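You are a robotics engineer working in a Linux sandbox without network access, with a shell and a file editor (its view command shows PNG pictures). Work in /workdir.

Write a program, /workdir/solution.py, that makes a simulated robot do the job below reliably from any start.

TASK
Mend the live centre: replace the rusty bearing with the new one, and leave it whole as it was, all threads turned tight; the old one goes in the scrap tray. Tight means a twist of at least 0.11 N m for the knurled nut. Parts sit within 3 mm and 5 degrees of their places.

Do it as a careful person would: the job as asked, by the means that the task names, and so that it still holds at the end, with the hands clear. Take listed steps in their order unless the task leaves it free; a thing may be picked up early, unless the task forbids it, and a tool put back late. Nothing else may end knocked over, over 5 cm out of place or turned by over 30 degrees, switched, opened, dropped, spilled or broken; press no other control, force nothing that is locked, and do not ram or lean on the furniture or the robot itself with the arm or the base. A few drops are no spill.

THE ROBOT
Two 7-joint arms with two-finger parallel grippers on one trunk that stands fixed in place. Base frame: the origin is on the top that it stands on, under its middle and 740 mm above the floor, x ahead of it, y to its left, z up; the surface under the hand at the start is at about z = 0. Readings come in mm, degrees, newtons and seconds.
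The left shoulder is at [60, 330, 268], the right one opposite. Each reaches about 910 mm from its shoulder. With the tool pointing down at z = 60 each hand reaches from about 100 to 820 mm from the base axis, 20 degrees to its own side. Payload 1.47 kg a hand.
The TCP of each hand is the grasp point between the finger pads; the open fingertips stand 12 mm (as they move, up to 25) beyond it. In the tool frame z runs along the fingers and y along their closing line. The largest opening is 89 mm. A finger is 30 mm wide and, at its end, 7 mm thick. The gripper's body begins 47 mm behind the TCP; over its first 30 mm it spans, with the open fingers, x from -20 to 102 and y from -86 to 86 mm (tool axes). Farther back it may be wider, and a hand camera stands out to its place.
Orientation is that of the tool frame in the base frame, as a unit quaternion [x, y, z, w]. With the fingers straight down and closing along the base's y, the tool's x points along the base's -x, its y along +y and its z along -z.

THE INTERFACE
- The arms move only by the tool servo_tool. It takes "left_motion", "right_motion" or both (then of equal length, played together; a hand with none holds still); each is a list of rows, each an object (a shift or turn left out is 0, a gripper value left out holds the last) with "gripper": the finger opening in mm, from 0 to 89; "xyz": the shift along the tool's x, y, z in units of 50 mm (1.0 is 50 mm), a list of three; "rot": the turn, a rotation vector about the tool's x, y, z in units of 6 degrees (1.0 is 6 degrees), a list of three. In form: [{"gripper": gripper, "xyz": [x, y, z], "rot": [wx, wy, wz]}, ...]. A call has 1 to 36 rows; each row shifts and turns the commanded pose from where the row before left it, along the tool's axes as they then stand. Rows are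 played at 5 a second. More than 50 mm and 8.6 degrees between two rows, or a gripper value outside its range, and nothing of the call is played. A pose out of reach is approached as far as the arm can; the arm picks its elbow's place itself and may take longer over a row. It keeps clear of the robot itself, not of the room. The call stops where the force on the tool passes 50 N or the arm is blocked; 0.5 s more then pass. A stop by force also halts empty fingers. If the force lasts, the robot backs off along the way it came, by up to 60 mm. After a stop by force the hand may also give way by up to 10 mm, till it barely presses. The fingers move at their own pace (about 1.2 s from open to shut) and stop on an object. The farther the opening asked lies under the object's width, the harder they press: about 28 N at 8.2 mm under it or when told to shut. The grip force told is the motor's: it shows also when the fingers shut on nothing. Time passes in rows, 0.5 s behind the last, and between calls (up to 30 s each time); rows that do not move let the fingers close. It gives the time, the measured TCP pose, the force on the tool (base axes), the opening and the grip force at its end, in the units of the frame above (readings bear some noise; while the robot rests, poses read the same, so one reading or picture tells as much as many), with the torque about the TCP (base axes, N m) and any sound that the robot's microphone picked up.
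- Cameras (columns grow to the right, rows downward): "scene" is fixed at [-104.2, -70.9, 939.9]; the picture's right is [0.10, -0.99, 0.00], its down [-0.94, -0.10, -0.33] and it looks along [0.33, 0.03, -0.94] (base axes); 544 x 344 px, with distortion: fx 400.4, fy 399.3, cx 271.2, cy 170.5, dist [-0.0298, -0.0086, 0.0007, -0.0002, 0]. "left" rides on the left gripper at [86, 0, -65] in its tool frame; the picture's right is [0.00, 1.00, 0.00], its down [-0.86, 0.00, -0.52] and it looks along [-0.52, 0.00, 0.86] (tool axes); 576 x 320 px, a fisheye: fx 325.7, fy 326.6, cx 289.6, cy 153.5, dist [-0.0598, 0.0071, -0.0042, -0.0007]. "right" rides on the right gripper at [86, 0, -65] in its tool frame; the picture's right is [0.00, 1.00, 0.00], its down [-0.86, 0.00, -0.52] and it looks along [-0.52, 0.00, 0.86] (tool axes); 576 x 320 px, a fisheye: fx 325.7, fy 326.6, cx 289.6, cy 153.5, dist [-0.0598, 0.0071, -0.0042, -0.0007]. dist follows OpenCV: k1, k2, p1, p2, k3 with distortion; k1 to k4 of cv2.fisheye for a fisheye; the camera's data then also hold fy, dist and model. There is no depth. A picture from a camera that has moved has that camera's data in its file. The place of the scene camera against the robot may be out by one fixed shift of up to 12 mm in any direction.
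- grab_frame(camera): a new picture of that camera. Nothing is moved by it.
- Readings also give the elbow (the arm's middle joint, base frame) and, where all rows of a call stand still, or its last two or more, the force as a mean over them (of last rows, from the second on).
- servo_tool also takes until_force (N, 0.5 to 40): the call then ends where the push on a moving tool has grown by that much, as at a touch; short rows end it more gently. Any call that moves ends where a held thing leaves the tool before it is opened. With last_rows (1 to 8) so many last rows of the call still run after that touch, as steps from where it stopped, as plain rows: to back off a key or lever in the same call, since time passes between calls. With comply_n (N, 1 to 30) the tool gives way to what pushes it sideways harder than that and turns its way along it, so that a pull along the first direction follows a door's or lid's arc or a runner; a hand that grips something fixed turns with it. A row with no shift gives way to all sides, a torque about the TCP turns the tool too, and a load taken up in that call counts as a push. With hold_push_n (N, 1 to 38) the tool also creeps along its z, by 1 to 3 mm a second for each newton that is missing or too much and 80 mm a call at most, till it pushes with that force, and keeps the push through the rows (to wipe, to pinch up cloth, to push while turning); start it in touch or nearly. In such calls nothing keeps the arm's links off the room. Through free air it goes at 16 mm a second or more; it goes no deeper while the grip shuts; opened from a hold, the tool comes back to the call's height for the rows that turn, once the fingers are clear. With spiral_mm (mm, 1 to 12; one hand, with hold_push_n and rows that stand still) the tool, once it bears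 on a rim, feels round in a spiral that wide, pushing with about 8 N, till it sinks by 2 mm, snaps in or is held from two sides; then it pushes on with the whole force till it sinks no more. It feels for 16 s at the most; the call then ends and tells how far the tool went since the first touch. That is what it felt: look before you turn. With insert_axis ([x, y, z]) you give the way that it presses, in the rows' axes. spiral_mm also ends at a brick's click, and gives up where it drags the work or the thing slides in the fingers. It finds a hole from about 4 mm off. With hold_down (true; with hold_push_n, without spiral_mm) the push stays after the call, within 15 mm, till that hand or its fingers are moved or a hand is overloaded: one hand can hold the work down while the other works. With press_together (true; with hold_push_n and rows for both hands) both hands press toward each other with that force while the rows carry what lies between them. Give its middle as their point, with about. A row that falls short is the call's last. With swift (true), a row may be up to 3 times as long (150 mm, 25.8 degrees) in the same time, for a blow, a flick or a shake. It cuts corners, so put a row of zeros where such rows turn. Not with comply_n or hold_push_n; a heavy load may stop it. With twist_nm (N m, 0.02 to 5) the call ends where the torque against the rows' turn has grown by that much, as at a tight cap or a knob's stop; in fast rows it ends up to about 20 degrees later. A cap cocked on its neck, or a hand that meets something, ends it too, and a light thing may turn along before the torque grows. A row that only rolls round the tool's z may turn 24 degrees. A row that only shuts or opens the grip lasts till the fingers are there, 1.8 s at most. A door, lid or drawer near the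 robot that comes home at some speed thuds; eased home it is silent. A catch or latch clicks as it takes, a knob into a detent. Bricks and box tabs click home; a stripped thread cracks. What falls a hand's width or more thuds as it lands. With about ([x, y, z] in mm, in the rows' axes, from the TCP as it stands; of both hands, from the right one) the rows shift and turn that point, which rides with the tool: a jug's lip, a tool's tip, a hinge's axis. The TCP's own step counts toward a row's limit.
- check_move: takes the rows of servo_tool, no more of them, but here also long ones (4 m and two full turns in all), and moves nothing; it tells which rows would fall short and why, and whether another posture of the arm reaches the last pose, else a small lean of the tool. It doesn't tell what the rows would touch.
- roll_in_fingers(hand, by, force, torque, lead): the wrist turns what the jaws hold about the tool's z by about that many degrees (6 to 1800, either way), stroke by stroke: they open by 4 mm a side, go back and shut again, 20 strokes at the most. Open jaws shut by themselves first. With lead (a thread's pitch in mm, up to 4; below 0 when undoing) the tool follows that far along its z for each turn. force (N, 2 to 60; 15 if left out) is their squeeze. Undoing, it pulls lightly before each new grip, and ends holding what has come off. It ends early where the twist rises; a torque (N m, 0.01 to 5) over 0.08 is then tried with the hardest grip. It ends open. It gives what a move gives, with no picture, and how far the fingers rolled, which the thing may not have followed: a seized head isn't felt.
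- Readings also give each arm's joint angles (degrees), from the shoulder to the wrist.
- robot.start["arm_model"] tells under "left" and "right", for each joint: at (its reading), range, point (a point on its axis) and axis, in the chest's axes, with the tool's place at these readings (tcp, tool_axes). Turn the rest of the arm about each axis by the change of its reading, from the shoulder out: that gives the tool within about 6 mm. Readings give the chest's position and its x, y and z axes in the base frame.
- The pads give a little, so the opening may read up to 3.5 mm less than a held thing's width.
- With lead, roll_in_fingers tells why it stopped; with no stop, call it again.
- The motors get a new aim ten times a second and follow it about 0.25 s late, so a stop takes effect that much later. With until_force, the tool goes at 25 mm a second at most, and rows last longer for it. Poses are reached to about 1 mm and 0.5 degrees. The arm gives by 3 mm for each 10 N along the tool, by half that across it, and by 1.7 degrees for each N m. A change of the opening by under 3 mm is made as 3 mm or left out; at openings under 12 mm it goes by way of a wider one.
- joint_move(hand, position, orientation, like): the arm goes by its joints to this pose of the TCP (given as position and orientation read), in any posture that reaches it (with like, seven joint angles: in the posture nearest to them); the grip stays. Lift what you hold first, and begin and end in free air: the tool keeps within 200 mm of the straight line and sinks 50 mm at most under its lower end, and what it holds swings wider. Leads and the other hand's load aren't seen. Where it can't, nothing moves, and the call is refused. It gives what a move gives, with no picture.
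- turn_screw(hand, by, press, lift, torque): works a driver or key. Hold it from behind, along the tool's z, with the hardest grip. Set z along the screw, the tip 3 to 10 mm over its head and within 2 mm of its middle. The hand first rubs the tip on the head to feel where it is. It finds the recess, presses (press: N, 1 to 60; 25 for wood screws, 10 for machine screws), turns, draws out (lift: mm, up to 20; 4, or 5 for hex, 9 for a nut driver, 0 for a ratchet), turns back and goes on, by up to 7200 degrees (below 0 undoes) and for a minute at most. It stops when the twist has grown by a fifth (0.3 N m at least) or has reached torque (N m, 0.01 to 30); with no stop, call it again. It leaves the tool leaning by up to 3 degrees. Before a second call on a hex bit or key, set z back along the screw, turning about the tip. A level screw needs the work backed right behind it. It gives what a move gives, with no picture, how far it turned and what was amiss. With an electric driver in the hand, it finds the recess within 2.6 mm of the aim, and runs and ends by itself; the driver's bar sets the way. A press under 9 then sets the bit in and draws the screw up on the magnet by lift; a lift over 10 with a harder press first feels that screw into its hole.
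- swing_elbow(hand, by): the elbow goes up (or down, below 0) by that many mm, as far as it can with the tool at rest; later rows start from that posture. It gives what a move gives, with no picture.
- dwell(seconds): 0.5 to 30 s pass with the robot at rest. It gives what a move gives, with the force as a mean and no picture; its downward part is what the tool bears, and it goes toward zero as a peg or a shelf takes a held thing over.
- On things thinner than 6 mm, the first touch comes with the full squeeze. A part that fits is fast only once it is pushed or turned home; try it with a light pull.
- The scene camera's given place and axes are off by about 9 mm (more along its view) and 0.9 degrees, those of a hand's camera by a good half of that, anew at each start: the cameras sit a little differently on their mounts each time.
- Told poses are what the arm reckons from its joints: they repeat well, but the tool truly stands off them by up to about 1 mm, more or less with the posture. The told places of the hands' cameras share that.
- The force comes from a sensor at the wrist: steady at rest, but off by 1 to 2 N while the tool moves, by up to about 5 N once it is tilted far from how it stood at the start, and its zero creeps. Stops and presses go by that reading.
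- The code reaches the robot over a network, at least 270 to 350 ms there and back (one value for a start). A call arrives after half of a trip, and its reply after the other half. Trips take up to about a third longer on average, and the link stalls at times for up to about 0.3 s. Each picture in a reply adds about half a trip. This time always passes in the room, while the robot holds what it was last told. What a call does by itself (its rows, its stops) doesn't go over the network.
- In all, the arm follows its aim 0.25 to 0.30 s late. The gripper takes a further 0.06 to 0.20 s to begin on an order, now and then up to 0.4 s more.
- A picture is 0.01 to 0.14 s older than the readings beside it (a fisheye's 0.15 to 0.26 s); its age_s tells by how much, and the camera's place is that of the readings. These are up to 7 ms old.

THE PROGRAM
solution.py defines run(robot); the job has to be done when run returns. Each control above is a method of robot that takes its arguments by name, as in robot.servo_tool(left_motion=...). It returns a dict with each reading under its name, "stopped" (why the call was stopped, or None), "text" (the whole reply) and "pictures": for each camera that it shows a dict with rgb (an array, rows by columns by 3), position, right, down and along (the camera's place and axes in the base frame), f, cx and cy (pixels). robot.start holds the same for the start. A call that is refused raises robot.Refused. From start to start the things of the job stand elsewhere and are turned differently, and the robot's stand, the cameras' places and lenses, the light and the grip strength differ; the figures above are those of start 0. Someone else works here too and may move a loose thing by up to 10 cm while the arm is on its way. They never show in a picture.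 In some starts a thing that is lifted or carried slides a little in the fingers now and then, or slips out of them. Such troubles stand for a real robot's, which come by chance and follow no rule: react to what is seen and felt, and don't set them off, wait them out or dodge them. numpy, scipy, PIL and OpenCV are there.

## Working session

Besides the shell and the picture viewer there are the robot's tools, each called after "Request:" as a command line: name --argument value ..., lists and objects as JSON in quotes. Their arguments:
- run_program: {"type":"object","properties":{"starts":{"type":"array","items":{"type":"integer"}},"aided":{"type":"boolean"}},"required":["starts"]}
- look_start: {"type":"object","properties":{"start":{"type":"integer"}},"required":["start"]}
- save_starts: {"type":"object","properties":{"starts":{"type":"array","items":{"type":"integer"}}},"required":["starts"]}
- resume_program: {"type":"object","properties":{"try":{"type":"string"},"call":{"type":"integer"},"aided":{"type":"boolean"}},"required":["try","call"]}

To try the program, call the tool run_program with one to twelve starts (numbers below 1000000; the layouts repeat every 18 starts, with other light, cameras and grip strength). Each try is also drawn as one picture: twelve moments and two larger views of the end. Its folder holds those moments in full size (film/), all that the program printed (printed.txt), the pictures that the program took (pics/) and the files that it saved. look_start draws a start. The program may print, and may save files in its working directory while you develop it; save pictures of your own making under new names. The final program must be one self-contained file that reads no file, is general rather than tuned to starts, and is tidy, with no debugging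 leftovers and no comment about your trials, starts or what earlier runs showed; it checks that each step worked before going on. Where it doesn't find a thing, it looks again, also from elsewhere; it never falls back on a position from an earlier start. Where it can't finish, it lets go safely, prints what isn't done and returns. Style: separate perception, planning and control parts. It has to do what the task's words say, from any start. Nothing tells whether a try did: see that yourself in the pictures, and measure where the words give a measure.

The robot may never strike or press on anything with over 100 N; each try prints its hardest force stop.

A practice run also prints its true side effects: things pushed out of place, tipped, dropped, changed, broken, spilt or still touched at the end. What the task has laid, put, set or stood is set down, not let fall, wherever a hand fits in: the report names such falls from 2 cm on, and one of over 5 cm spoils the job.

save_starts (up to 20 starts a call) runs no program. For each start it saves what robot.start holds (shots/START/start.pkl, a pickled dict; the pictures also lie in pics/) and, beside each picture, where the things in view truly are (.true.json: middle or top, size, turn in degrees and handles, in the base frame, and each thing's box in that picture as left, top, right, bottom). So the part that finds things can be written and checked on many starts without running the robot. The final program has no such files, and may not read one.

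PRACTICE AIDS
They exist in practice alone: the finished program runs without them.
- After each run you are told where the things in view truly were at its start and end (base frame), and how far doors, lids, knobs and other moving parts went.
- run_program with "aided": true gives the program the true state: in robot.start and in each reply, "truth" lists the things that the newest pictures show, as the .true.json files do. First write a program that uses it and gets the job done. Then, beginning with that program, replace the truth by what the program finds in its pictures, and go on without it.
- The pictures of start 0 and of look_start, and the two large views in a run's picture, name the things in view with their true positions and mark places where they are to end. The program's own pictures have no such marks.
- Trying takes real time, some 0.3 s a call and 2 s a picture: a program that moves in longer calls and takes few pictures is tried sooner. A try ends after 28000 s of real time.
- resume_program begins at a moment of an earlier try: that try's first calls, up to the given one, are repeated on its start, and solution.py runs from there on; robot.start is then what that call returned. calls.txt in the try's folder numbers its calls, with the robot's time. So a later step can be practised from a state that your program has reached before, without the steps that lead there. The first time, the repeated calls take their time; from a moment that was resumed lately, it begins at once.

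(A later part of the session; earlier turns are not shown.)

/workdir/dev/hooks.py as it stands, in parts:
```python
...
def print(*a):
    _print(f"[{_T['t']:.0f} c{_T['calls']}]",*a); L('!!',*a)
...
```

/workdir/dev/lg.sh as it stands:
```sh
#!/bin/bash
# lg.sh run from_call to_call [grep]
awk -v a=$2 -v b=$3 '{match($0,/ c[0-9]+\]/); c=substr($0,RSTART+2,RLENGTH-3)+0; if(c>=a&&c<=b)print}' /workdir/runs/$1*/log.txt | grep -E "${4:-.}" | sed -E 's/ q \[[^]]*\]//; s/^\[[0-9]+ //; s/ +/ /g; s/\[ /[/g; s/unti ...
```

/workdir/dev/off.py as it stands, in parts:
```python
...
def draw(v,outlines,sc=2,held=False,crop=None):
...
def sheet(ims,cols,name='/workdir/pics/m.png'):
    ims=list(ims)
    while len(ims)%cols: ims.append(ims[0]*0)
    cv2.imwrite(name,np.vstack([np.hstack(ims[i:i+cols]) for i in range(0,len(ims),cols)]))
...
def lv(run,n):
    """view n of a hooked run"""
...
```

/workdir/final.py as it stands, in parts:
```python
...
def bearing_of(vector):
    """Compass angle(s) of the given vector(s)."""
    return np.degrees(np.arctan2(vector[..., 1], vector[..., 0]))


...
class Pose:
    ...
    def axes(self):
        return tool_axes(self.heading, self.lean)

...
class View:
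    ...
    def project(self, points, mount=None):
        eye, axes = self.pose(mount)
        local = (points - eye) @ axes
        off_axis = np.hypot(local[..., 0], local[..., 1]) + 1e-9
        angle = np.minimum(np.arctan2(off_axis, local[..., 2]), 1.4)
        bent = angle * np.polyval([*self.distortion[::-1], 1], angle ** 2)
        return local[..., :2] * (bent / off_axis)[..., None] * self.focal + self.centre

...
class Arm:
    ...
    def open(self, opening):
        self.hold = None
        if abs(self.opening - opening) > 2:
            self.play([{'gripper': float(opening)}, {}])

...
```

Request:
run_program --starts '[2,11,14,25,21,10]' --aided true

```text
start 2: the program ran to its end; ended at 2567 s after 974 calls; force stops 13, the hardest at 69 N; side effects: none; picture: runs/023_start2/film.png
truly, at the start (base frame, mm): new bearing middle [379.0, 218.0, 6.0], turned -165.0 degrees; steel cone middle [329.0, 293.0, 74.0], turned -135.0 degrees; knurled nut middle [329.0, 293.0, 107.0], turned -135.0 degrees; centre scrap top [116.0, 138.0, 4.0], turned 111.0 degrees; leaflet middle [518.0, 144.0, 133.0], turned -138.0 degrees; bearing box middle [346.0, -191.0, 11.0], turned -149.0 degrees
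truly, at the end (base frame, mm): steel cone middle [329.0, 294.0, 74.0], turned -134.0 degrees; knurled nut middle [370.0, 308.0, 26.0], turned -54.0 degrees; rusty bearing middle [122.0, 125.0, 10.0], turned -138.0 degrees; centre scrap top [116.0, 138.0, 4.0], turned 111.0 degrees; bearing box middle [346.0, -191.0, 11.0], turned -149.0 degrees
[550 c225] DROP new bearing at 76 mm coming
[550 c225] Trying to fit the new bearing: dropped on purpose.
[568 c236]   found P[298.5 239.7  16. ]t0@-40 true [299.0, 241.0, 18.0] 0 d60
[794 c340] DROP knurled nut at 112 mm coming
[794 c340] Trying to screw the knurled nut tight: dropped on purpose.
[813 c351]   found P[434.7 252.1   8. ]t0@-98 true [434.0, 253.0, 8.0] 180 d112
[878 c383] DROP knurled nut at 56 mm coming
[878 c383] Trying to screw the knurled nut tight: dropped on purpose.
[1190 c494]   found nothing true [370.0, 308.0, 26.0] 90 d43
[1190 c494] Trying to screw the knurled nut tight: the right hand did not get where it was sent.
[1529 c607]   found on shaft true [370.0, 308.0, 26.0] 90 d43
[1559 c623] Trying to screw the knurled nut tight: the fingers shut to 13 mm, not on the knurled nut.
[1888 c739]   found on shaft true [370.0, 308.0, 26.0] 90 d43
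[1940 c759] Trying to screw the knurled nut tight: the fingers shut to 13 mm, not on the knurled nut.
[2307 c882]   found on shaft true [370.0, 308.0, 26.0] 90 d43
[2352 c903] Trying to screw the knurled nut tight: the fingers shut to 13 mm, not on the knurled nut.
[2563 c971]   found nothing true [370.0, 308.0, 26.0] 90 d43
[2563 c971] Trying to screw the knurled nut tight: the right hand did not get where it was sent.
[2567 c974]   found nothing true [370.0, 308.0, 26.0] 90 d43
[2567 c974] Trying to screw the knurled nut tight: the right hand did not get where it was sent.
[2567 c974] Stopped: could not screw the knurled nut tight. Not done: screw the knurled nut tight; see that the rusty bearing lies in the tray.

start 11: the program ran to its end; ended at 633 s after 296 calls; force stops 0; side effects: none; picture: runs/023_start11/film.png
truly, at the start (base frame, mm): new bearing middle [286.0, 268.0, 6.0], turned -162.0 degrees; steel cone middle [175.0, 290.0, 74.0], turned -90.0 degrees; knurled nut middle [175.0, 290.0, 107.0], turned -90.0 degrees; centre scrap top [211.0, 85.0, 4.0], turned 147.0 degrees; leaflet middle [461.0, 300.0, 133.0], turned -95.0 degrees; bearing box middle [530.0, -40.0, 11.0], turned -104.0 degrees; scrap tray middle [211.0, 85.0, 14.0], turned 147.0 degrees; tool box lid middle [569.0, 760.0, 167.0], turned to -0.0 degrees (shut 0.0, open 105.0)
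truly, at the end (base frame, mm): new bearing middle [286.0, 268.0, 6.0], turned -162.0 degrees; steel cone middle [175.0, 290.0, 74.0], turned -90.0 degrees; knurled nut middle [140.0, 131.0, 13.0], turned -55.0 degrees; centre scrap top [212.0, 86.0, 4.0], turned 147.0 degrees; scrap tray middle [212.0, 86.0, 14.0], turned 147.0 degrees
truly, parts that move: tool box lid turns from 0 (shut) to 105 (open) degrees: -0 at the start, -0 to -0 on the way, -0 at the end
[425 c195] Trying to take off the knurled nut: the knurled nut sticks on the spindle.
[523 c241] DROP knurled nut at 110 mm leaving
[523 c241] Trying to take off the knurled nut: dropped on purpose.
[553 c255]   found P[138.6 131.5  12.9]t89@-145 true [140.0, 132.0, 14.0] 90 d162
[571 c262] Trying to take off the knurled nut: the fingers met something on their way to the knurled nut.
[581 c268] Trying to take off the knurled nut: the fingers met something on their way to the knurled nut.
[591 c274] Trying to take off the knurled nut: the fingers met something on their way to the knurled nut.
[601 c280] Trying to take off the knurled nut: the fingers met something on their way to the knurled nut.
[612 c286] Trying to take off the knurled nut: the fingers met something on their way to the knurled nut.
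[622 c292] Trying to take off the knurled nut: the fingers met something on their way to the knurled nut.
[623 c293] Stopped: could not take off the knurled nut. Not done: take off the knurled nut; take off the steel cone; take off the sealed bearing; take off the brass sleeve; lay the rusty bearing in the scrap tray; fit the new bearing; fit the brass sleeve; fit the sealed bearing; fit the steel cone; screw the knurled nut tight; see that the rusty bearing lies in the tray.

start 14: the program ran to its end; ended at 887 s after 356 calls; force stops 0; side effects: none; picture: runs/023_start14/film.png
truly, at the start (base frame, mm): new bearing middle [104.0, 162.0, 6.0], turned 29.0 degrees; steel cone middle [225.0, 90.0, 74.0], turned -90.0 degrees; knurled nut middle [225.0, 90.0, 107.0], turned -90.0 degrees; centre scrap top [154.0, -60.0, 4.0], turned -121.0 degrees; tool box lid middle [619.0, 560.0, 167.0], turned to -0.0 degrees (shut 0.0, open 105.0); leaflet middle [582.0, 104.0, 133.0], turned -78.0 degrees; tool box middle [620.0, 560.0, 62.0], turned -88.0 degrees
truly, at the end (base frame, mm): new bearing middle [29.0, 211.0, 6.0], turned 24.0 degrees; brass sleeve middle [250.0, 222.0, 7.0], turned -85.0 degrees; sealed bearing middle [346.0, 6.0, 6.0], turned -107.0 degrees; steel cone middle [223.0, 459.0, 24.0], turned -79.0 degrees; knurled nut middle [346.0, 102.0, 8.0], turned -75.0 degrees; rusty bearing middle [152.0, -67.0, 10.0], turned -37.0 degrees; centre scrap top [154.0, -60.0, 4.0], turned -121.0 degrees; scrap tray middle [154.0, -60.0, 14.0], turned -121.0 degrees
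truly, parts that move: tool box lid turns from 0 (shut) to 105 (open) degrees: -0 at the start, -0 to -0 on the way, -0 at the end
[90 c48] Trying to measure the spindle: the live centre was not recognised from close by.
[373 c144] DROP steel cone at 61 mm leaving
[373 c144] Trying to take off the steel cone: dropped on purpose.
[586 c208]   found P[224.2 459.4  23.1]t0@-153 true [223.0, 459.0, 24.0] 0 d369
[666 c247] DROP brass sleeve at 11 mm leaving
[666 c247] Trying to take off the brass sleeve: dropped on purpose.
[674 c252]   found on shaft true [225.0, 90.0, 69.0] 0 d0
[778 c303] Trying to fit the new bearing: the fingers shut to 18 mm, not on the new bearing.
[784 c307] Trying to fit the new bearing: the new bearing is no longer where it was.
[813 c317]   found P[ 28.1 209.7   6. ]t0@30 true [29.0, 211.0, 6.0] 0 d231
[827 c323] Trying to fit the new bearing: the fingers met something on their way to the new bearing.
[837 c329] Trying to fit the new bearing: the fingers met something on their way to the new bearing.
[847 c335] Trying to fit the new bearing: the fingers met something on their way to the new bearing.
[857 c341] Trying to fit the new bearing: the fingers met something on their way to the new bearing.
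[867 c347] Trying to fit the new bearing: the fingers met something on their way to the new bearing.
[877 c353] Trying to fit the new bearing: the fingers met something on their way to the new bearing.
[879 c354] Stopped: could not fit the new bearing. Not done: fit the new bearing; fit the brass sleeve; fit the sealed bearing; fit the steel cone; screw the knurled nut tight; see that the rusty bearing lies in the tray.

start 25: the program ran to its end; ended at 1744 s after 821 calls; force stops 0; side effects: none; picture: runs/023_start25/film.png
truly, at the start (base frame, mm): new bearing middle [133.0, 89.0, 6.0], turned 27.0 degrees; steel cone middle [175.0, 190.0, 74.0], turned -90.0 degrees; knurled nut middle [175.0, 190.0, 107.0], turned -90.0 degrees; centre scrap top [143.0, -121.0, 4.0], turned -62.0 degrees; tool box lid middle [569.0, 660.0, 167.0], turned to -0.0 degrees (shut 0.0, open 105.0); tool box middle [570.0, 660.0, 62.0], turned -88.0 degrees; leaflet middle [527.0, 205.0, 133.0], turned -72.0 degrees; scrap tray middle [143.0, -121.0, 14.0], turned -62.0 degrees
truly, at the end (base frame, mm): new bearing middle [133.0, 89.0, 6.0], turned 27.0 degrees; brass sleeve middle [456.0, 773.0, 12.0], turned 75.0 degrees; sealed bearing middle [210.0, 46.0, 6.0], turned -98.0 degrees; steel cone middle [307.0, 106.0, 24.0], turned -108.0 degrees; knurled nut middle [269.0, 195.0, 8.0], turned -2.0 degrees; rusty bearing middle [175.0, 190.0, 56.0], turned -90.0 degrees; centre scrap top [143.0, -121.0, 4.0], turned -62.0 degrees
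truly, parts that move: tool box lid turns from 0 (shut) to 105 (open) degrees: -0 at the start, -0 to -0 on the way, -0 at the end
[335 c130] DROP knurled nut at 100 mm leaving
[335 c130] Trying to take off the knurled nut: dropped on purpose.
[343 c135]   found on shaft true [269.0, 195.0, 8.0] 0 d95
[363 c146] Trying to take off the knurled nut: the fingers shut to 13 mm, not on the knurled nut.
[377 c154]   found P[268.7 195.9   8. ]t0@-129 true [269.0, 195.0, 8.0] 0 d95
[474 c201] DROP brass sleeve at 22 mm leaving
[474 c201] Trying to take off the brass sleeve: dropped on purpose.
[655 c290]   found on shaft true [456.0, 773.0, 12.0] 90 d647
[677 c299] Trying to take off the brass sleeve: the fingers shut to 15 mm, not on the brass sleeve.
[814 c367]   found on shaft true [456.0, 773.0, 12.0] 90 d647
[851 c384] Trying to take off the brass sleeve: the fingers shut to 15 mm, not on the brass sleeve.
[987 c453]   found on shaft true [456.0, 773.0, 12.0] 90 d647
[1024 c471] Trying to take off the brass sleeve: the fingers shut to 15 mm, not on the brass sleeve.
[1160 c539]   found on shaft true [456.0, 773.0, 12.0] 90 d647
[1193 c554] Trying to take off the brass sleeve: the fingers shut to 15 mm, not on the brass sleeve.
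[1332 c623]   found on shaft true [456.0, 773.0, 12.0] 90 d647
[1371 c641] Trying to take off the brass sleeve: the fingers shut to 15 mm, not on the brass sleeve.
[1510 c710]   found on shaft true [456.0, 773.0, 12.0] 90 d647
[1546 c727] Trying to take off the brass sleeve: the fingers shut to 15 mm, not on the brass sleeve.
[1699 c802]   found on shaft true [456.0, 773.0, 12.0] 90 d647
[1737 c818] Trying to take off the brass sleeve: the fingers shut to 15 mm, not on the brass sleeve.
[1738 c819] Stopped: could not take off the brass sleeve. Not done: take off the brass sleeve; lay the rusty bearing in the scrap tray; fit the new bearing; fit the brass sleeve; fit the sealed bearing; fit the steel cone; screw the knurled nut tight; see that the rusty bearing lies in the tray.

start 21: the program ran to its end; ended at 709 s after 258 calls; force stops 0; side effects: centre nut on the floor; picture: runs/023_start21/film.png
truly, at the start (base frame, mm): new bearing middle [230.0, 3.0, 6.0], turned -69.0 degrees; steel cone middle [225.0, 140.0, 74.0], turned -90.0 degrees; knurled nut middle [225.0, 140.0, 107.0], turned -90.0 degrees; centre scrap top [115.0, -139.0, 4.0], turned -68.0 degrees; leaflet middle [536.0, 105.0, 133.0], turned -72.0 degrees; bearing box middle [580.0, -190.0, 11.0], turned -104.0 degrees; tool box lid middle [619.0, 610.0, 167.0], turned to -0.0 degrees (shut 0.0, open 105.0)
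truly, at the end (base frame, mm): new bearing middle [230.0, 3.0, 6.0], turned -69.0 degrees; steel cone middle [225.0, 140.0, 74.0], turned -90.0 degrees; centre scrap top [115.0, -139.0, 4.0], turned -68.0 degrees; leaflet middle [536.0, 105.0, 133.0], turned -72.0 degrees
truly, parts that move: tool box lid turns from 0 (shut) to 105 (open) degrees: -0 at the start, -0 to -0 on the way, -0 at the end
[295 c106] DROP knurled nut at 80 mm leaving
[295 c106] Trying to take off the knurled nut: dropped on purpose.
[650 c233]   found on shaft true [513.0, 1917.0, -726.0] 90 d1800
[702 c255] Trying to take off the knurled nut: the fingers shut to 13 mm, not on the knurled nut.
[703 c256] Stopped: ON THE FLOOR. Not done: take off the knurled nut; take off the steel cone; take off the sealed bearing; take off the brass sleeve; lay the rusty bearing in the scrap tray; fit the new bearing; fit the brass sleeve; fit the sealed bearing; fit the steel cone; screw the knurled nut tight; see that the rusty bearing lies in the tray.

start 10: the program ran to its end; ended at 1340 s after 572 calls; force stops 0; side effects: none; picture: runs/023_start10/film.png
truly, at the start (base frame, mm): new bearing middle [294.0, -291.0, 6.0], turned 95.0 degrees; steel cone middle [225.0, -260.0, 74.0], turned -90.0 degrees; knurled nut middle [225.0, -260.0, 107.0], turned -90.0 degrees; centre scrap top [186.0, -540.0, 4.0], turned -72.0 degrees; tool box lid middle [619.0, 210.0, 167.0], turned to -0.0 degrees (shut 0.0, open 105.0); leaflet middle [484.0, -253.0, 133.0], turned -94.0 degrees; scrap tray middle [186.0, -540.0, 14.0], turned -72.0 degrees; bearing box middle [580.0, -590.0, 11.0], turned -104.0 degrees; tool box middle [620.0, 210.0, 62.0], turned -88.0 degrees
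truly, at the end (base frame, mm): steel cone middle [225.0, -260.0, 74.0], turned -90.0 degrees; knurled nut middle [225.0, -260.0, 107.0], turned 1.0 degrees; rusty bearing middle [184.0, -532.0, 10.0], turned -174.0 degrees; centre scrap top [186.0, -540.0, 4.0], turned -72.0 degrees; scrap tray middle [186.0, -540.0, 14.0], turned -72.0 degrees
truly, parts that move: tool box lid turns from 0 (shut) to 105 (open) degrees: -0 at the start, -0 to -0 on the way, -0 at the end
[436 c176] DROP brass sleeve at 69 mm leaving
[436 c176] Trying to take off the brass sleeve: dropped on purpose.
[456 c187]   found P[ 229.5 -209.1   17. ]t0@-49 true [230.0, -210.0, 19.0] 0 d50
[752 c323] Trying to fit the brass sleeve: the brass sleeve does not go down the spindle.
[774 c335] DROP brass sleeve at 102 mm coming
[774 c335] Trying to fit the brass sleeve: dropped on purpose.
[800 c349]   found P[ 253.3 -189.5   12.5]t51@89 true [254.0, -189.0, 13.0] 134 d77
[861 c381] DROP brass sleeve at 98 mm coming
[861 c381] Trying to fit the brass sleeve: dropped on purpose.
[880 c392]   found P[ 290.4 -188.2    6.9]t0@-62 true [291.0, -188.0, 7.0] 180 d98
[1300 c554] The nut was turned tight with 0.23 N m.
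[1333 c570] The live centre is mended and the rusty bearing lies in the scrap tray.
```

```bash
cd /workdir && W=230 dev/lg.sh 023_start14 285 330; echo; W=200 dev/lg.sh 023_start14 14 60 'align|calib|!!|rect'
```

```text
c286] r 19 [151.7 -67.7 90.9] h120 l-0.1 F [-0.5 1. 0. ] Tz 0.01 op 31.7 
c287] = find_rectangle red -> ([160. -60. 0.]a55.0 0.50)
c287] > set_down right [152. -68. 30.5]h120l0
c288] = find_in_hand v62 -> (H[0. 0. 20.5]u0.0s[-0.1 -0. 20.5]u-1.0 0.79) TRUE[152.0, -68.0, 70.0]t0inhand[-0.4 0.1 20.9]
c289] r 13 {'uf': 5} [151.8 -67.5 40.4] h120 l-0.1 F [-0.8 1.3 -0.1] Tz 0.0 op 31.7 
c290] r 18 {'uf': 3.0} [151.7 -67.2 31.1] h120 l-0.1 F [-0.9 1. 0.3] Tz 0.0 op 31.7 STOP12 force on the t 
c291] r 2 [151.7 -67.1 31.1] h120 l-0.1 F [-0.9 1.1 0.1] Tz 0.0 op 47.7 
c292] r 4 [152.1 -67.5 82.9] h120 l-0.1 F [-0.9 1.1 0.1] Tz 0.0 op 47.7 
c293] = find_lying v63 rusty bearing -> (P[151.3 -67.7 9.9]t0@46 0.97) TRUE[152.0, -67.0, 10.0]t0
c293] > attempt fit the new bearing . 8
c293] > line_up new bearing
c293] > pick new bearing right
c295] r 18 [96.4 169. 89.3] h160 l9.9 F [-1. 1.2 0. ] Tz 0.02 op 47.7 
c296] = find_lying v64 new bearing -> (P[104.5 160.7 5.9]t0@110 0.94) TRUE[104.0, 162.0, 6.0]t0
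c298] r 16 [104. 160.3 88. ] h160 l9.9 F [-1.2 1.5 0.3] Tz 0.04 op 47.7 
c299] = find_lying v65 new bearing -> (P[104.1 160.9 5.9]t0@175 1.00) TRUE[104.0, 162.0, 6.0]t0
c300] r 4 [103.8 160.8 45.4] h160 l10.0 F [-0.9 1.3 0.1] Tz 0.02 op 47.7 
c301] r 9 {'uf': 5} [103.8 161.2 28.9] h160 l10.0 F [-0.9 1.4 0.4] Tz 0.03 op 47.7 
c302] r 3 [103.8 161.3 29. ] h160 l10.0 F [-1.2 1.3 0. ] Tz 0.02 op 17.6 
c303] r 2 [103.8 161.2 28.9] h160 l10.0 F [-1. 1.4 0.5] Tz 0.03 op 47.7 
c303] !! Trying to fit the new bearing: the fingers shut to 18 mm, not on the new bearing.
c304] r 4 [103.7 160.6 82.3] h160 l10.0 F [-1. 1.3 0.4] Tz 0.02 op 47.7 
c304] > line_up new bearing
c304] > pick new bearing right
c306] r 18 [103.5 160.7 88.9] h160 l10.0 F [-0.9 1.5 0.2] Tz 0.03 op 47.7 
c307] = find_lying v66 new bearing -> (None 0.00) TRUE[29.0, 211.0, 6.0]t0
c307] = find_lying v66 new bearing -> (P[-5.1 49.5 6. ]t0@-153 0.26) TRUE[29.0, 211.0, 6.0]t0
c307] !! Trying to fit the new bearing: the new bearing is no longer where it was.
c307] > line_up new bearing
c307] > find new bearing
c308] r 2 [103.5 160.7 88.8] h160 l10.0 F [-0.9 1.4 0.3] Tz 0.03 op 89.0 
c310] r 21 [128.8 160.7 200. ] h-160 l0.1 F [-0.8 1. 0.3] Tz 0.0 op 89.0 
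c311] = find_lying v67 new bearing -> (P[444.2 272.1 5.9]t0@163 0.42) TRUE[29.0, 211.0, 6.0]t0
c311] = find_lying v67 new bearing -> (P[452.9 155.4 12.4]t22@35 0.52) TRUE[29.0, 211.0, 6.0]t0
c313] r 28 [129.1 160.9 200. ] h80 l0.1 F [-0.9 1.3 0.3] Tz -0.01 op 89.0 
c314] = find_lying v68 new bearing -> (P[28.3 209.5 6. ]t0@94 1.00) TRUE[29.0, 211.0, 6.0]t0
c316] r 17 [103.2 184.4 149.9] h60 l-0.1 F [-0.7 1.1 0.3] Tz 0.0 op 89.0 
c317] = find_lying v69 new bearing -> (P[28.1 209.7 6. ]t0@30 1.00) TRUE[29.0, 211.0, 6.0]t0
c317] = inspect new bearing -> (P[28.1 209.7 6. ]t0@30 1.00) TRUE[29.0, 211.0, 6.0]t0
c317] !! found P[28.1 209.7 6. ]t0@30 true [29.0, 211.0, 6.0] 0 d231
c317] > pick new bearing right
c318] r 2 [103.2 184.4 149.9] h60 l-0.1 F [-0.8 1.3 0.2] Tz 0.0 op 48.0 
c320] r 24 [36.2 204.5 78.2] h150 l40.1 F [-1.2 1.9 0.5] Tz 0.1 op 48.0 
c321] = find_lying v70 new bearing -> (P[28.1 210.2 6.1]t0@160 1.00) TRUE[29.0, 211.0, 6.0]t0
c322] r 4 [36.5 205.3 34.4] h150 l40.1 F [-1.6 2.2 0.5] Tz 0.12 op 48.0 
c323] r 9 {'uf': 5} [36.8 205.5 27.6] h150 l40.1 F [-1. 1.8 1.1] Tz 0.09 op 48.0 STOP5 force on the to 
c323] !! Trying to fit the new bearing: the fingers met something on their way to the new bearing.
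c324] r 4 [35.8 205.4 82.4] h150 l40.1 F [-1.4 2.2 0.7] Tz 0.12 op 48.0 
c324] > line_up new bearing
c324] > pick new bearing right
c326] r 16 [36.1 205.8 77.6] h150 l40.1 F [-1.3 2.2 0.5] Tz 0.13 op 48.0 
c327] = find_lying v71 new bearing -> (P[28.5 209.7 6.1]t0@-145 1.00) TRUE[29.0, 211.0, 6.0]t0
c328] r 4 [36.9 204.5 34.7] h150 l40.1 F [-1.3 2. 0.4] Tz 0.12 op 48.0 
c329] r 9 {'uf': 5} [37.4 204.7 27.4] h150 l40.1 F [-1. 1.8 1.3] Tz 0.1 op 48.0 STOP6 force on the to 
c329] !! Trying to fit the new bearing: the fingers met something on their way to the new bearing.
c330] r 4 [36.6 204.3 83.3] h150 l39.9 F [-1.3 1.5 0.4] Tz 0.07 op 48.0 
c330] > line_up new bearing
c330] > pick new bearing right

c22] = find_rectangle grey -> ([224. 88. 0.]a90.0 0.68)
c22] = find_rectangle red -> ([148. -68. 0.]a60.0 0.67)
c30] = align_stand v11 -> ([231.7 78.9 16.5]a90.4 0.89)
c33] = align_stand v12 -> ([233.4 97.7 16.9]a90.5 0.85)
c36] = align_stand v13 -> ([212.8 92.3 16.3]a90.4 0.77)
c39] = align_stand v14 -> ([225.9 94.1 2.1]a84.3 0.36)
c42] = align_stand v15 -> ([229.3 88.6 0.7]a102.3 0.37)
c45] = align_stand v16 -> ([214.5 90.4 -9.2]a93.6 0.28)
c48] = align_stand v17 -> ([223.5 86.2 1.2]a85.8 0.33)
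c48] !! Trying to measure the spindle: the live centre was not recognised from close by.
c51] = align_stand v18 -> ([231.5 78.9 16.2]a90.4 0.87)
c54] = align_stand v19 -> ([233.3 97.6 16.9]a90.5 0.88)
c57] = align_stand v20 -> ([212.9 92.3 16.3]a90.5 0.77)
c60] = align_stand v21 -> ([225.3 94.1 2.9]a84.1 0.36)
```

```bash
cd /workdir && grep -E "calibrate|END" runs/023_*/log.txt | cut -c1-220; W=200 dev/lg.sh 023_start11 180 203;  W=200 dev/lg.sh 023_start11 255 268
```

```text
runs/023_start10/log.txt:[91 c48]   = calibrate -> ([ 224.5 -259.9    0. ]a90.1 0.82)  0.1s
runs/023_start10/log.txt:[1340 c572] END mount [array([ 2.1, -2.4,  5.6, -0.1,  0.3, -0.3]), array([0., 0., 0., 0., 0., 0.])] cpu 25.740044281
runs/023_start11/log.txt:[86 c47]   = calibrate -> ([173.6 290.    0. ]a90.1 0.87)  0.1s
runs/023_start11/log.txt:[633 c296] END mount [array([0., 0., 0., 0., 0., 0.]), array([ 0.1, -1.4, -0.5, -0.3,  0.2,  0. ])] cpu 17.08573789
runs/023_start14/log.txt:[133 c69]   = calibrate -> ([224.6  89.    0. ]a90.1 0.85)  0.1s
runs/023_start14/log.txt:[887 c356] END mount [array([0., 0., 0., 0., 0., 0.]), array([-3.5,  1.1, 20.2, -0.1,  0. ,  0.3])] cpu 107.090316952
runs/023_start2/log.txt:[89 c46]   = calibrate -> ([329.1 292.7   0. ]a45.2 0.85)  0.1s
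runs/023_start2/log.txt:[2567 c974] END mount [array([-1.5,  0.4, -0.4, -0.4,  0.6, -0. ]), array([0., 0., 0., 0., 0., 0.])] cpu 506.769644512
runs/023_start21/log.txt:[92 c48]   = calibrate -> ([224.8 141.1   0. ]a90.1 0.84)  0.1s
runs/023_start21/log.txt:[709 c258] END mount [array([0., 0., 0., 0., 0., 0.]), array([ 1.8, -1.5, -2.9, -0.4,  0.7,  0. ])] cpu 111.754356054
runs/023_start25/log.txt:[88 c48]   = calibrate -> ([174.3 190.6   0. ]a89.9 0.85)  0.1s
runs/023_start25/log.txt:[1744 c821] END mount [array([0., 0., 0., 0., 0., 0.]), array([ 0.4,  8. , -4.7,  0.6,  0.3,  0.3])] cpu 31.781610864
c180] r 3 [173.9 290.9 134.7] h-30 l-10.0 F [0.1 0.1 0.3] Tz 0.02 op 36.0 
c181] r 3 [173.4 289.9 135.8] h-30 l-10.0 F [0.1 0. 0.1] Tz 0.02 op 36.0 
c182] r 3 [173.3 291.3 135.8] h-30 l-10.0 F [0.1 0.1 0.1] Tz 0.02 op 36.0 
c183] r 3 [173. 291.2 135.9] h-31 l-10.1 F [-1.1 -0.6 0.8] Tz 0.01 op 27.2 
c184] r 11 [172.9 288.9 136.1] h35 l-10.1 F [-2.2 -4.4 3.1] Tz -0.01 op 27.2 
c185] r 6 {'uf': 4.5} [172.9 288.9 136.1] h35 l-10.1 F [-0.8 -2.7 -3.2] Tz 0.03 op 27.2 
c185] = nut_is_caught -> False
c186] = learn_hold v19 -> (H[4.3 0. 21.1]u-10.0s[5.6 -0.5 21.1]u-11.0 0.92) TRUE[175.0, 290.0, 114.0]t0inhand[6.2 0.3 21.3]
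c187] r 6 {'uf': 14} [172.6 288.9 137.6] h34 l-10.2 F [-1.4 -5.6 0.5] Tz 0.0 op 27.2 STOP4 force on the to 
c188] r 3 [172.7 288.8 137.6] h35 l-10.1 F [-1.1 -5.1 0.4] Tz -0.02 op 27.2 
c189] r 6 {'uf': 14} [172.7 288.7 138. ] h35 l-10.2 F [-0.5 -2.7 -3.9] Tz 0.03 op 27.2 STOP5 force on the to 
c190] r 3 [172.7 288.7 138. ] h35 l-10.2 F [-0.3 -2.7 -3.8] Tz 0.02 op 27.2 
c191] r 6 {'uf': 14} [172.7 288.5 138.6] h35 l-10.2 F [-0.3 -2.5 -2.3] Tz 0.03 op 27.2 STOP4 force on the to 
c192] r 3 [172.6 288.5 138.6] h35 l-9.9 F [-0.2 2.3 -0.4] Tz 0.02 op 27.2 
c193] r 5 {'uf': 14} [172.6 288.5 138.7] h35 l-9.9 F [-0.2 0.5 -0.3] Tz 0.0 op 27.2 STOP3 force on the to 
c194] r 5 {'uf': 14} [172.6 288.5 138.8] h35 l-10.0 F [0.3 0.4 0. ] Tz 0.03 op 27.2 STOP3 force on the to 
c195] r 2 [173.2 288. 138.8] h35 l-10.0 F [0.5 -0.4 0.3] Tz 0.0 op 43.2 
c195] !! Trying to take off the knurled nut: the knurled nut sticks on the spindle.
c196] r 3 [172.4 288.1 144.3] h35 l-10.0 F [0.3 -0.2 0.4] Tz 0.0 op 43.2 
c196] > lift_off knurled nut
c198] r 18 [174.2 290.1 155.6] h-5 l-10.2 F [0.1 -0.1 0.5] Tz 0.02 op 43.2 
c199] = find_on_shaft v20 knurled nut -> (P[172.8 290. 113.5]t1@-179 0.91) TRUE[175.0, 290.0, 114.0]t0
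c200] r 3 [173.1 290.7 156.1] h-5 l-10.1 F [0.3 0. 0.3] Tz 0.02 op 43.2 
c201] r 8 {'uf': 6} [173. 290.6 134.7] h-6 l-10.1 F [0.1 -0.1 0.3] Tz 0.02 op 43.2 
c202] r 3 [173. 290.4 135. ] h-6 l-10.1 F [0. -1.5 0.8] Tz 0.02 op 26.9 
c202] > unscrew right 6.48
c202] = nut_window -> (-30.38 39.62)
c203] r 2 [173. 290.3 134.9] h-6 l-10.1 F [0.2 0.1 0.4] Tz 0.02 op 36.0 
c255] = find_lying v25 knurled nut -> (P[135.4 133.5 8. ]t0@-122 0.78) TRUE[140.0, 132.0, 14.0]t90
c255] = find_lying v25 knurled nut -> (P[140.9 133.4 12.3]t28@175 0.84) TRUE[140.0, 132.0, 14.0]t90
c255] = inspect knurled nut -> (P[138.6 131.5 12.9]t91@35 0.86) TRUE[140.0, 132.0, 14.0]t90
c255] !! found P[138.6 131.5 12.9]t89@-145 true [140.0, 132.0, 14.0] 90 d162
c255] > pick knurled nut right
c256] r 2 [163.9 131. 150.1] h-20 l-0.1 F [0.4 0.2 -0.1] Tz 0.01 op 43.5 
c258] r 36 [138.3 132.1 150.1] h-145 l0.1 F [0.3 0.1 -0.2] Tz 0.0 op 43.5 
c259] r 5 [138.1 131.7 89.4] h-145 l0.1 F [0.3 0.2 0. ] Tz 0.01 op 43.5 
c261] r 3 [139.2 132.1 61.1] h-145 l0.1 F [0.4 0.2 -0.1] Tz 0.01 op 43.5 
c262] r 15 {'uf': 5} [138.6 132.7 51.8] h-145 l0.1 F [0.6 0.1 0.6] Tz 0.01 op 43.5 STOP6 force on the to 
c262] !! Trying to take off the knurled nut: the fingers met something on their way to the knurled nut.
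c263] r 3 [139.5 132.2 83.1] h-145 l0.1 F [0.1 0.1 -0.1] Tz 0.0 op 43.5 
c263] > pick knurled nut right
c265] r 18 [139.3 132.3 89.5] h-145 l-0.1 F [0.3 0. -0.2] Tz 0.0 op 43.5 
c267] r 3 [139.3 132.1 60.6] h-145 l-0.0 F [0.3 0.1 0. ] Tz 0.0 op 43.5 
c268] r 15 {'uf': 5} [139.6 132.2 51.7] h-145 l-0.0 F [0.7 -0.5 1.3] Tz 0.02 op 43.5 STOP6 force on the to 
c268] !! Trying to take off the knurled nut: the fingers met something on their way to the knurled nut.
```

```bash
cd /workdir && W=200 dev/lg.sh 023_start2/ 0 0; grep -n "STOP\|stopped in row" runs/023_start2/log.txt | grep -v until_force | grep -v twist_nm | cut -c1-260 | head -20; grep -B3 "did not get" runs/023_start2/log.txt | cut -c1-250 | head -20
```

```text
535:[1190 c494]      servo r 36  [ 283.7 -393.4  376.8] h65 l-4.8 F [ 1.2  0.4 -2.3] Tz -0.03 op 88.8 q [ 19 -52 -14 131 -18  99 -58] stopped in row 18 (right hand): the force on the t ['stops so far: 1, the hardest at 65 N']
1066:[2563 c971]      servo r 24  [ 282.8 -409.1  376.9] h9 l1.6 F [ 0.6  0.2 -0.6] Tz -0.01 op 37.2 q [ 14 -52 -14 132 -17  97  -7] stopped in row 14 (right hand): the force on the t ['hardest press of base, trunk or arm so far: 57 N', 'stops so far: 13, the 
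1072:[2567 c974]      servo r 32  [ 294.  -389.   362.6] h11 l1.7 F [ 1.4 -0.2 -2.1] Tz 0.02 op 88.8 q [ 15 -50 -16 133 -14  94  -7] stopped in row 3 (right hand): the force on the to ['hardest press of base, trunk or arm so far: 57 N', 'stops so far: 14, the 
[1184 c492]   = inspect knurled nut -> (P[ 307.  -499.3   15.1]t53@-45 0.53) TRUE[370.0, 308.0, 26.0]t90 2.0s
[1190 c494]      servo r 36  [ 283.7 -393.4  376.8] h65 l-4.8 F [ 1.2  0.4 -2.3] Tz -0.03 op 88.8 q [ 19 -52 -14 131 -18  99 -58] stopped in row 18 (right hand): the force on the t ['stops so far: 1, the hardest at 65 N']
[1190 c494] !!   found nothing true [370.0, 308.0, 26.0] 90 d43
[1190 c494] !! Trying to screw the knurled nut tight: the right hand did not get where it was sent.
--
[2555 c969]   = find_lying v202 knurled nut -> (P[ 444.6 -356.9   15.6]t56@-39 0.56) TRUE[370.0, 308.0, 26.0]t90 3.0s
[2563 c971]      servo r 24  [ 282.8 -409.1  376.9] h9 l1.6 F [ 0.6  0.2 -0.6] Tz -0.01 op 37.2 q [ 14 -52 -14 132 -17  97  -7] stopped in row 14 (right hand): the force on the t ['hardest press of base, trunk or arm so far: 57 N', 'stops so far: 13,
[2563 c971] !!   found nothing true [370.0, 308.0, 26.0] 90 d43
[2563 c971] !! Trying to screw the knurled nut tight: the right hand did not get where it was sent.
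--
[2565 c972]      servo r 2  [ 281.9 -408.7  376.6] h8 l1.2 F [ 1.1  0.2 -1.9] Tz 0.01 op 88.8 q [ 14 -51 -14 131 -16  97  -6]  ['hardest press of base, trunk or arm so far: 57 N', 'stops so far: 13, the hardest at 69 N']
[2567 c974]      servo r 32  [ 294.  -389.   362.6] h11 l1.7 F [ 1.4 -0.2 -2.1] Tz 0.02 op 88.8 q [ 15 -50 -16 133 -14  94  -7] stopped in row 3 (right hand): the force on the to ['hardest press of base, trunk or arm so far: 57 N', 'stops so far: 14,
[2567 c974] !!   found nothing true [370.0, 308.0, 26.0] 90 d43
[2567 c974] !! Trying to screw the knurled nut tight: the right hand did not get where it was sent.awk: fatal: cannot open file `/workdir/runs/023_start2/*/log.txt' for reading: No such file or directory
```

```bash
cd /workdir && awk '{match($0,/ c[0-9]+\]/); c=substr($0,RSTART+2,RLENGTH-3)+0; if(c>=383&&c<=494)print}' runs/023_start2/log.txt | grep -E "find_lying|inspect|shaft" | sed -E 's/TRUE.*//; s/ +/ /g; s/knurled nut//' | awk '{printf "%s | ", $0} END{print ""}' | cut -c1-3500
```

```text
[886 c388] = find_on_shaft v87  -> (P[330. 294.6 108. ]t0@160 0.27)  | [892 c391] = find_lying v88  -> (P[152.7 175.3 8. ]t0@49 0.48)  | [892 c391] = find_lying v88  -> (P[156.4 175. 12.3]t22@58 0.57)  | [905 c394] = find_lying v89  -> (P[156. 173.4 8. ]t0@16 0.62)  | [905 c394] = find_lying v89  -> (P[159. 186.1 15.8]t55@-160 0.82)  | [939 c405] = find_lying v90  -> (P[158.1 158.5 8. ]t0@-10 0.07)  | [939 c405] = find_lying v90  -> (P[164.8 176.5 15.4]t57@-167 0.21)  | [939 c405] = inspect  -> (P[164.8 176.5 15.4]t57@-167 0.21)  | [966 c418] = find_lying v91  -> (P[318.1 230. 18. ]t0@-38 0.27)  | [966 c418] = find_lying v91  -> (P[385.8 299.1 25.3]t53@41 0.59)  | [980 c421] = find_lying v92  -> (P[318. 229.5 18. ]t0@-170 0.38)  | [980 c421] = find_lying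 v92  -> (P[385.2 291.9 23.2]t86@136 0.59)  | [992 c424] = find_lying v93  -> (P[151.6 174.4 8. ]t0@-134 0.74)  | [992 c424] = find_lying v93  -> (P[163.5 173.2 19.2]t46@-159 1.00)  | [1005 c427] = find_lying v94  -> (P[336.1 359.4 18. ]t0@112 0.37)  | [1005 c427] = find_lying v94  -> (P[164.3 160.1 14.9]t53@-165 0.89)  | [1035 c439] = find_lying v95  -> (None 0.00)  | [1035 c439] = find_lying v95  -> (P[161.4 147.8 17.1]t90@31 0.22)  | [1035 c439] = inspect  -> (P[161.4 147.8 17.1]t90@31 0.22)  | [1061 c452] = find_lying v96  -> (P[382. 298.7 18. ]t0@-110 0.40)  | [1061 c452] = find_lying v96  -> (P[ 105.1 -468.8 16. ]t56@-133 0.54)  | [1061 c452] = find_lying v97  -> (P[791.4 -2.9 8. ]t0@-165 0.31)  | [1061 c452] = find_lying v97  -> (P[ 327.9 -475.5 15.4]t54@-43 0.54)  | [1061 c452] = find_lying v98  -> (P[-196.2 -29.9 8. ]t0@-120 0.38)  | [1061 c452] = find_lying v98  -> (P[-274.6 23.5 13.1]t90@88 0.65)  | [1061 c452] = find_lying v99  -> (P[389.2 291.1 18. ]t0@-40 0.47)  | [1061 c452] = find_lying v99  -> (P[387.5 286.4 15.3]t57@138 0.64)  | [1080 c455] = find_lying v101  -> (P[393.2 307.7 8. ]t0@-0 0.30)  | [1080 c455] = find_lying v101  -> (P[392.9 301.6 22.9]t89@37 0.45)  | [1080 c455] = inspect  -> (P[392.9 301.6 22.9]t89@37 0.45)  | [1080 c455] = find_lying v100  -> (P[746.5 251.9 8. ]t0@44 0.37)  | [1080 c455] = find_lying v100  -> (P[378.4 279.4 25.1]t58@139 0.58)  | [1137 c479] = find_lying v102  -> (P[317.4 226.5 18. ]t0@-42 0.38)  | [1137 c479] = find_lying v102  -> (P[ 489.3 -313. 15.5]t49@-46 0.58)  | [1137 c479] = find_lying v103  -> (P[386.4 294. 18. ]t0@-31 0.34)  | [1137 c479] = find_lying v103  -> (P[387.6 288.6 23.2]t85@134 0.57)  | [1137 c479] = find_lying v104  -> (P[391.5 289. 18. ]t0@130 0.31)  | [1137 c479] = find_lying v104  -> (P[-191.4 -40.7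 13.1]t84@101 0.73)  | [1137 c479] = find_lying v105  -> (P[270.8 276. 18. ]t0@119 0.35)  | [1137 c479] = find_lying v105  -> (P[157.7 175.9 15.4]t59@-159 0.71)  | [1137 c479] = find_lying v106  -> (P[-212.2 -40. 8.1]t0@-178 0.25)  | [1137 c479] = find_lying v106  -> (P[ 309.1 -497.7 15.7]t46@-46 0.63)  | [1178 c489] = find_lying v107  -> (P[ 327.3 -481.3 8. ]t0@-36 0.33)  | [1178 c489] = find_lying v107  -> (P[ 305.6 -499.7 15.4]t55@-49 0.53)  | [1184 c492] = find_lying v108  -> (P[ 313.1 -499.9 8. ]t0@123 0.32)  | [1184 c492] = find_lying v108  -> (P[ 303.8 -501.1 15.4]t54@-48 0.52)  | [1184 c492] = inspect  -> (P[ 307. -499.3 15.1]t53@-45 0.53)  | 
```

```bash
cd /workdir && python3 - <<'E'
exec(open('dev/off.py').read())
ims=[]
for n,c in ((87,[370,308,26]),(91,[370,308,26]),(92,[370,308,26]),(101,[370,308,26]),(93,[163,173,19]),(94,[163,165,15])):
    v=lv('023_start2/' if 0 else '/workdir/runs/023_start2',n); ims.append(draw(v,[],sc=3,crop=(c,170)))
sheet(ims,3)
E
W=220 dev/lg.sh 023_start2/log.txt 0 0 2>/dev/null; sed -n '530,535p' runs/023_start2/log.txt | cut -c1-200
```

```text
[1178 c489]   = find_lying v107 knurled nut -> (P[ 305.6 -499.7   15.4]t55@-49 0.53) TRUE[370.0, 308.0, 26.0]t90 0.8s
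[1184 c491]      servo r 16  [ 256.1 -399.7  149.9] h100 l-0.0 F [ 1.   0.2 -1.2] Tz 0.0 op 88.8 q [ 22 -69 -41 169 -39  78 -85]  
[1184 c492]   = find_lying v108 knurled nut -> (P[ 313.1 -499.9    8. ]t0@123 0.32) TRUE[370.0, 308.0, 26.0]t90 0.1s
[1184 c492]   = find_lying v108 knurled nut -> (P[ 303.8 -501.1   15.4]t54@-48 0.52) TRUE[370.0, 308.0, 26.0]t90 0.8s
[1184 c492]   = inspect knurled nut -> (P[ 307.  -499.3   15.1]t53@-45 0.53) TRUE[370.0, 308.0, 26.0]t90 2.0s
[1190 c494]      servo r 36  [ 283.7 -393.4  376.8] h65 l-4.8 F [ 1.2  0.4 -2.3] Tz -0.03 op 88.8 q [ 19 -52 -14 131 -18  99 -58] stopped in row 18 (right hand): the force on the t ['stops so far: 1, 
```

View /workdir/pics/m.png

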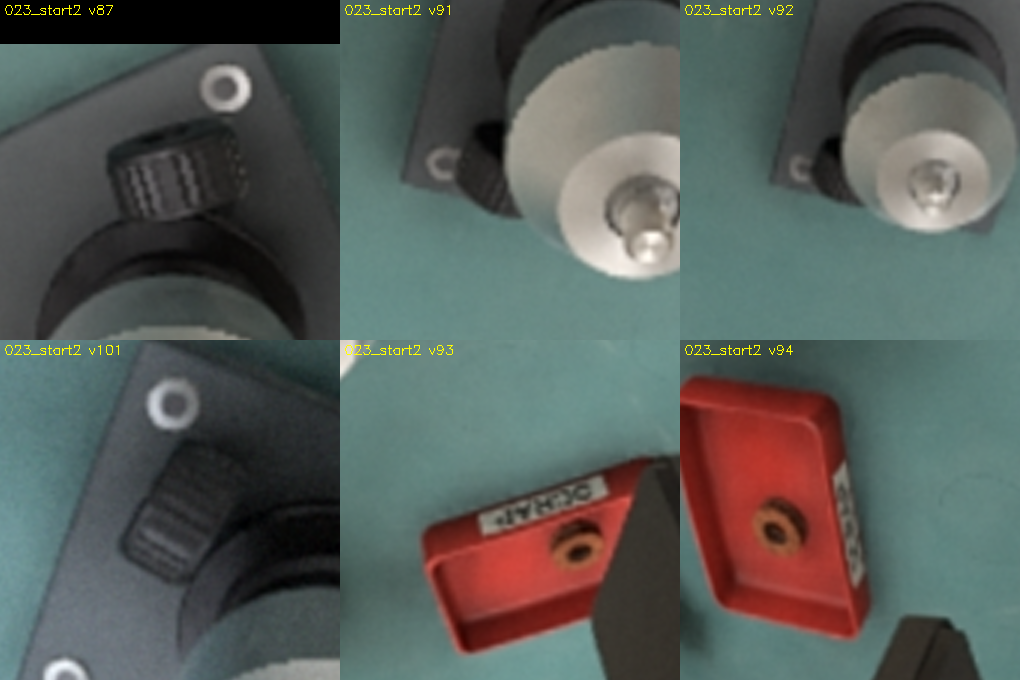

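```bash
cd /workdir && grep -E "^\[[0-9]+ c[0-9]+\] +(servo|joint)" runs/023_start2/log.txt | awk '{ if (match($0,/stops so far: [0-9]+/)) {s=substr($0,RSTART,RLENGTH); if (s!=p) {print prev; print; print "--"}; p=s}; prev=$0}' | sed -E 's/ +/ /g; s/\[ /[/g' | cut -c1-190 | head -40
```

```text
[1184 c491] servo r 16 [256.1 -399.7 149.9] h100 l-0.0 F [1. 0.2 -1.2] Tz 0.0 op 88.8 q [22 -69 -41 169 -39 78 -85] 
[1190 c494] servo r 36 [283.7 -393.4 376.8] h65 l-4.8 F [1.2 0.4 -2.3] Tz -0.03 op 88.8 q [19 -52 -14 131 -18 99 -58] stopped in row 18 (right hand): the force on the t ['stops so far: 1, th
--
[1190 c494] servo r 36 [283.7 -393.4 376.8] h65 l-4.8 F [1.2 0.4 -2.3] Tz -0.03 op 88.8 q [19 -52 -14 131 -18 99 -58] stopped in row 18 (right hand): the force on the t ['stops so far: 1, th
[1191 c495] joint r 0 [284.8 -387. 387.3] h62 l-0.5 F [-3.7 4.4 -0.4] Tz 0.1 op 84.4 q [24 -52 -19 128 -16 101 -53] stopped (right hand): the force on the tool passed ['stops so far: 2, the 
--
[1191 c495] joint r 0 [284.8 -387. 387.3] h62 l-0.5 F [-3.7 4.4 -0.4] Tz 0.1 op 84.4 q [24 -52 -19 128 -16 101 -53] stopped (right hand): the force on the tool passed ['stops so far: 2, the 
[1192 c496] joint r 0 [286.8 -382.6 394.4] h60 l1.4 F [-6.6 3.5 0. ] Tz -0.12 op 77.2 q [29 -51 -22 125 -15 103 -49] stopped (right hand): the force on the tool passed ['stops so far: 3, the
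--
[1192 c496] joint r 0 [286.8 -382.6 394.4] h60 l1.4 F [-6.6 3.5 0. ] Tz -0.12 op 77.2 q [29 -51 -22 125 -15 103 -49] stopped (right hand): the force on the tool passed ['stops so far: 3, the
[1194 c497] joint r 0 [292.3 -374.6 402.3] h55 l2.8 F [-2.2 3.5 -0.8] Tz 0.01 op 68.0 q [33 -49 -24 122 -13 105 -42] stopped (right hand): the force on the tool passed ['stops so far: 4, the
--
[1194 c497] joint r 0 [292.3 -374.6 402.3] h55 l2.8 F [-2.2 3.5 -0.8] Tz 0.01 op 68.0 q [33 -49 -24 122 -13 105 -42] stopped (right hand): the force on the tool passed ['stops so far: 4, the
[1195 c498] joint r 0 [296.4 -371.9 410.7] h52 l3.6 F [-1.6 4.9 -0.1] Tz 0.15 op 58.9 q [37 -48 -27 119 -13 106 -38] stopped (right hand): the force on the tool passed ['stops so far: 5, the
--
[1195 c498] joint r 0 [296.4 -371.9 410.7] h52 l3.6 F [-1.6 4.9 -0.1] Tz 0.15 op 58.9 q [37 -48 -27 119 -13 106 -38] stopped (right hand): the force on the tool passed ['stops so far: 5, the
[1197 c499] joint r 0 [301.5 -370.6 421.6] h48 l4.4 F [-3.2 2.5 2.3] Tz -0.09 op 45.2 q [42 -47 -31 114 -11 109 -32] stopped (right hand): the force on the tool passed ['stops so far: 6, the
--
[1238 c515] joint l 0 [299.6 574.4 604.7] h42 l-0.0 F [2. -0.4 -1. ] Tz -0.03 op 88.8 q [96 -7 -136 40 -2 135 1] ['stops so far: 6, the hardest at 68 N']
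[1239 c516] joint r 0 [313.6 -359.8 441.9] h43 l2.8 F [1.3 -0.1 -1. ] Tz 0.06 op 38.4 q [48 -42 -36 107 -8 113 -26] stopped (right hand): the force on the tool passed ['stops so far: 7, the 
--
[1239 c516] joint r 0 [313.6 -359.8 441.9] h43 l2.8 F [1.3 -0.1 -1. ] Tz 0.06 op 38.4 q [48 -42 -36 107 -8 113 -26] stopped (right hand): the force on the tool passed ['stops so far: 7, the 
[1241 c517] joint r 0 [322.4 -351. 460.1] h43 l1.5 F [-0.2 2.3 -0.1] Tz 0.08 op 36.9 q [54 -39 -39 101 -7 116 -23] stopped (right hand): the arm was blocked; the com ['the right forearm lean
--
[1529 c607] servo r 24 [353.7 -322. 375.1] h2 l2.5 F [-26.2 8.8 -7.5] Tz 0.71 op 37.2 q [38 -41 -22 125 -16 92 18] ['hardest press of base, trunk or arm so far: 57 N', 'stops so far: 8, the 
[1530 c608] joint r 0 [353.8 -321.2 377.9] h4 l2.3 F [1.5 0.6 -1. ] Tz 0.02 op 37.2 q [41 -42 -24 124 -17 93 18] stopped (right hand): the force on the tool passed ['hardest press of base, t
--
[1530 c608] joint r 0 [353.8 -321.2 377.9] h4 l2.3 F [1.5 0.6 -1. ] Tz 0.02 op 37.2 q [41 -42 -24 124 -17 93 18] stopped (right hand): the force on the tool passed ['hardest press of base, t
[1532 c609] joint r 0 [357.4 -315.1 403.4] h9 l-0.9 F [1.8 0.6 -1.7] Tz 0.02 op 37.2 q [50 -39 -30 116 -16 99 14] stopped (right hand): the force on the tool passed ['hardest press of base, 
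--
[1532 c609] joint r 0 [357.4 -315.1 403.4] h9 l-0.9 F [1.8 0.6 -1.7] Tz 0.02 op 37.2 q [50 -39 -30 116 -16 99 14] stopped (right hand): the force on the tool passed ['hardest press of base, 
[1534 c610] joint r 0 [356.7 -315.5 409. ] h11 l-2.5 F [1.3 0.5 -0.8] Tz 0.03 op 37.2 q [53 -39 -33 113 -15 102 14] stopped (right hand): the force on the tool passed ['hardest press of base
--
[1534 c610] joint r 0 [356.7 -315.5 409. ] h11 l-2.5 F [1.3 0.5 -0.8] Tz 0.03 op 37.2 q [53 -39 -33 113 -15 102 14] stopped (right hand): the force on the tool passed ['hardest press of base
[1535 c611] joint r 0 [352.9 -320.9 423.2] h15 l-7.4 F [1.2 0.8 0.2] Tz 0.04 op 37.2 q [61 -37 -38 106 -15 110 11] stopped (right hand): the force on the tool passed ['hardest press of base,
--
[2555 c968] servo r 23 [271.2 -385.8 149.1] h20 l0.2 F [1.3 -0.1 -2.2] Tz 0.03 op 37.2 q [13 -57 -29 169 -26 67 -13] ['hardest press of base, trunk or arm so far: 57 N', 'stops so far: 12, t
[2563 c971] servo r 24 [282.8 -409.1 376.9] h9 l1.6 F [0.6 0.2 -0.6] Tz -0.01 op 37.2 q [14 -52 -14 132 -17 97 -7] stopped in row 14 (right hand): the force on the t ['hardest press of base,
--
[2565 c972] servo r 2 [281.9 -408.7 376.6] h8 l1.2 F [1.1 0.2 -1.9] Tz 0.01 op 88.8 q [14 -51 -14 131 -16 97 -6] ['hardest press of base, trunk or arm so far: 57 N', 'stops so far: 13, the h
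```

```bash
cd /workdir && grep -E "c517\]|c518\]|c519\]" runs/023_start2/log.txt | cut -c1-500; python3 - <<'E'
exec(open('/workdir/dev/off.py').read())
ims=[]
for n in (6,7,8,9,10,102,107,108,109):
    v=lv('/workdir/runs/023_start2',n); im=draw(v,[],sc=1)
    for p in ([285,-390,380],[285,-390,0]):
        u=v.project(np.array(p,float)); cv2.circle(im,tuple(np.round(u).astype(int)),5,(0,0,255),2)
    ims.append(im); print(n,v.hand,v.tcp,bearing_of(v.axes[:,0]))
sheet(ims,3)
E
```

```text
[1241 c517]      joint r 0  [ 322.4 -351.   460.1] h43 l1.5 F [-0.2  2.3 -0.1] Tz 0.08 op 36.9 q [ 54 -39 -39 101  -7 116 -23] stopped (right hand): the arm was blocked; the com ['the right forearm leant on something, up to 169 N', 'hardest press of base, trunk or arm so far: 57 N', 'stops so far: 8, the hardest at 68 N']
[1243 c518]      joint r 0  [ 360.6 -155.9  424.9] h30 l0.1 F [ 1.3  0.2 -0.9] Tz 0.01 op 37.2 q [ 30 -22   0 106   0  96   0]  ['the right forearm leant on something, up to 10 N', 'hardest press of base, trunk or arm so far: 57 N', 'stops so far: 8, the hardest at 68 N']
6 right [390.8  23.9 400.3] 167.0285677195685
7 right [390.7  24.2 400. ] 107.08579904765644
8 right [390.7  24.3 399.9] 46.92395857463541
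9 right [390.9  24.2 399.8] -13.098294865277694
10 right [390.8  24.1 400.3] -73.16689711055282
102 left [314.7  76.2 399.7] -164.93962739357917
107 right [ 259.  -396.4  150. ] 99.97806470724775
108 right [ 256.1 -399.7  149.9] 100.13947085303444
109 left [327.9 294.  164.7] -20.036025292214784
```

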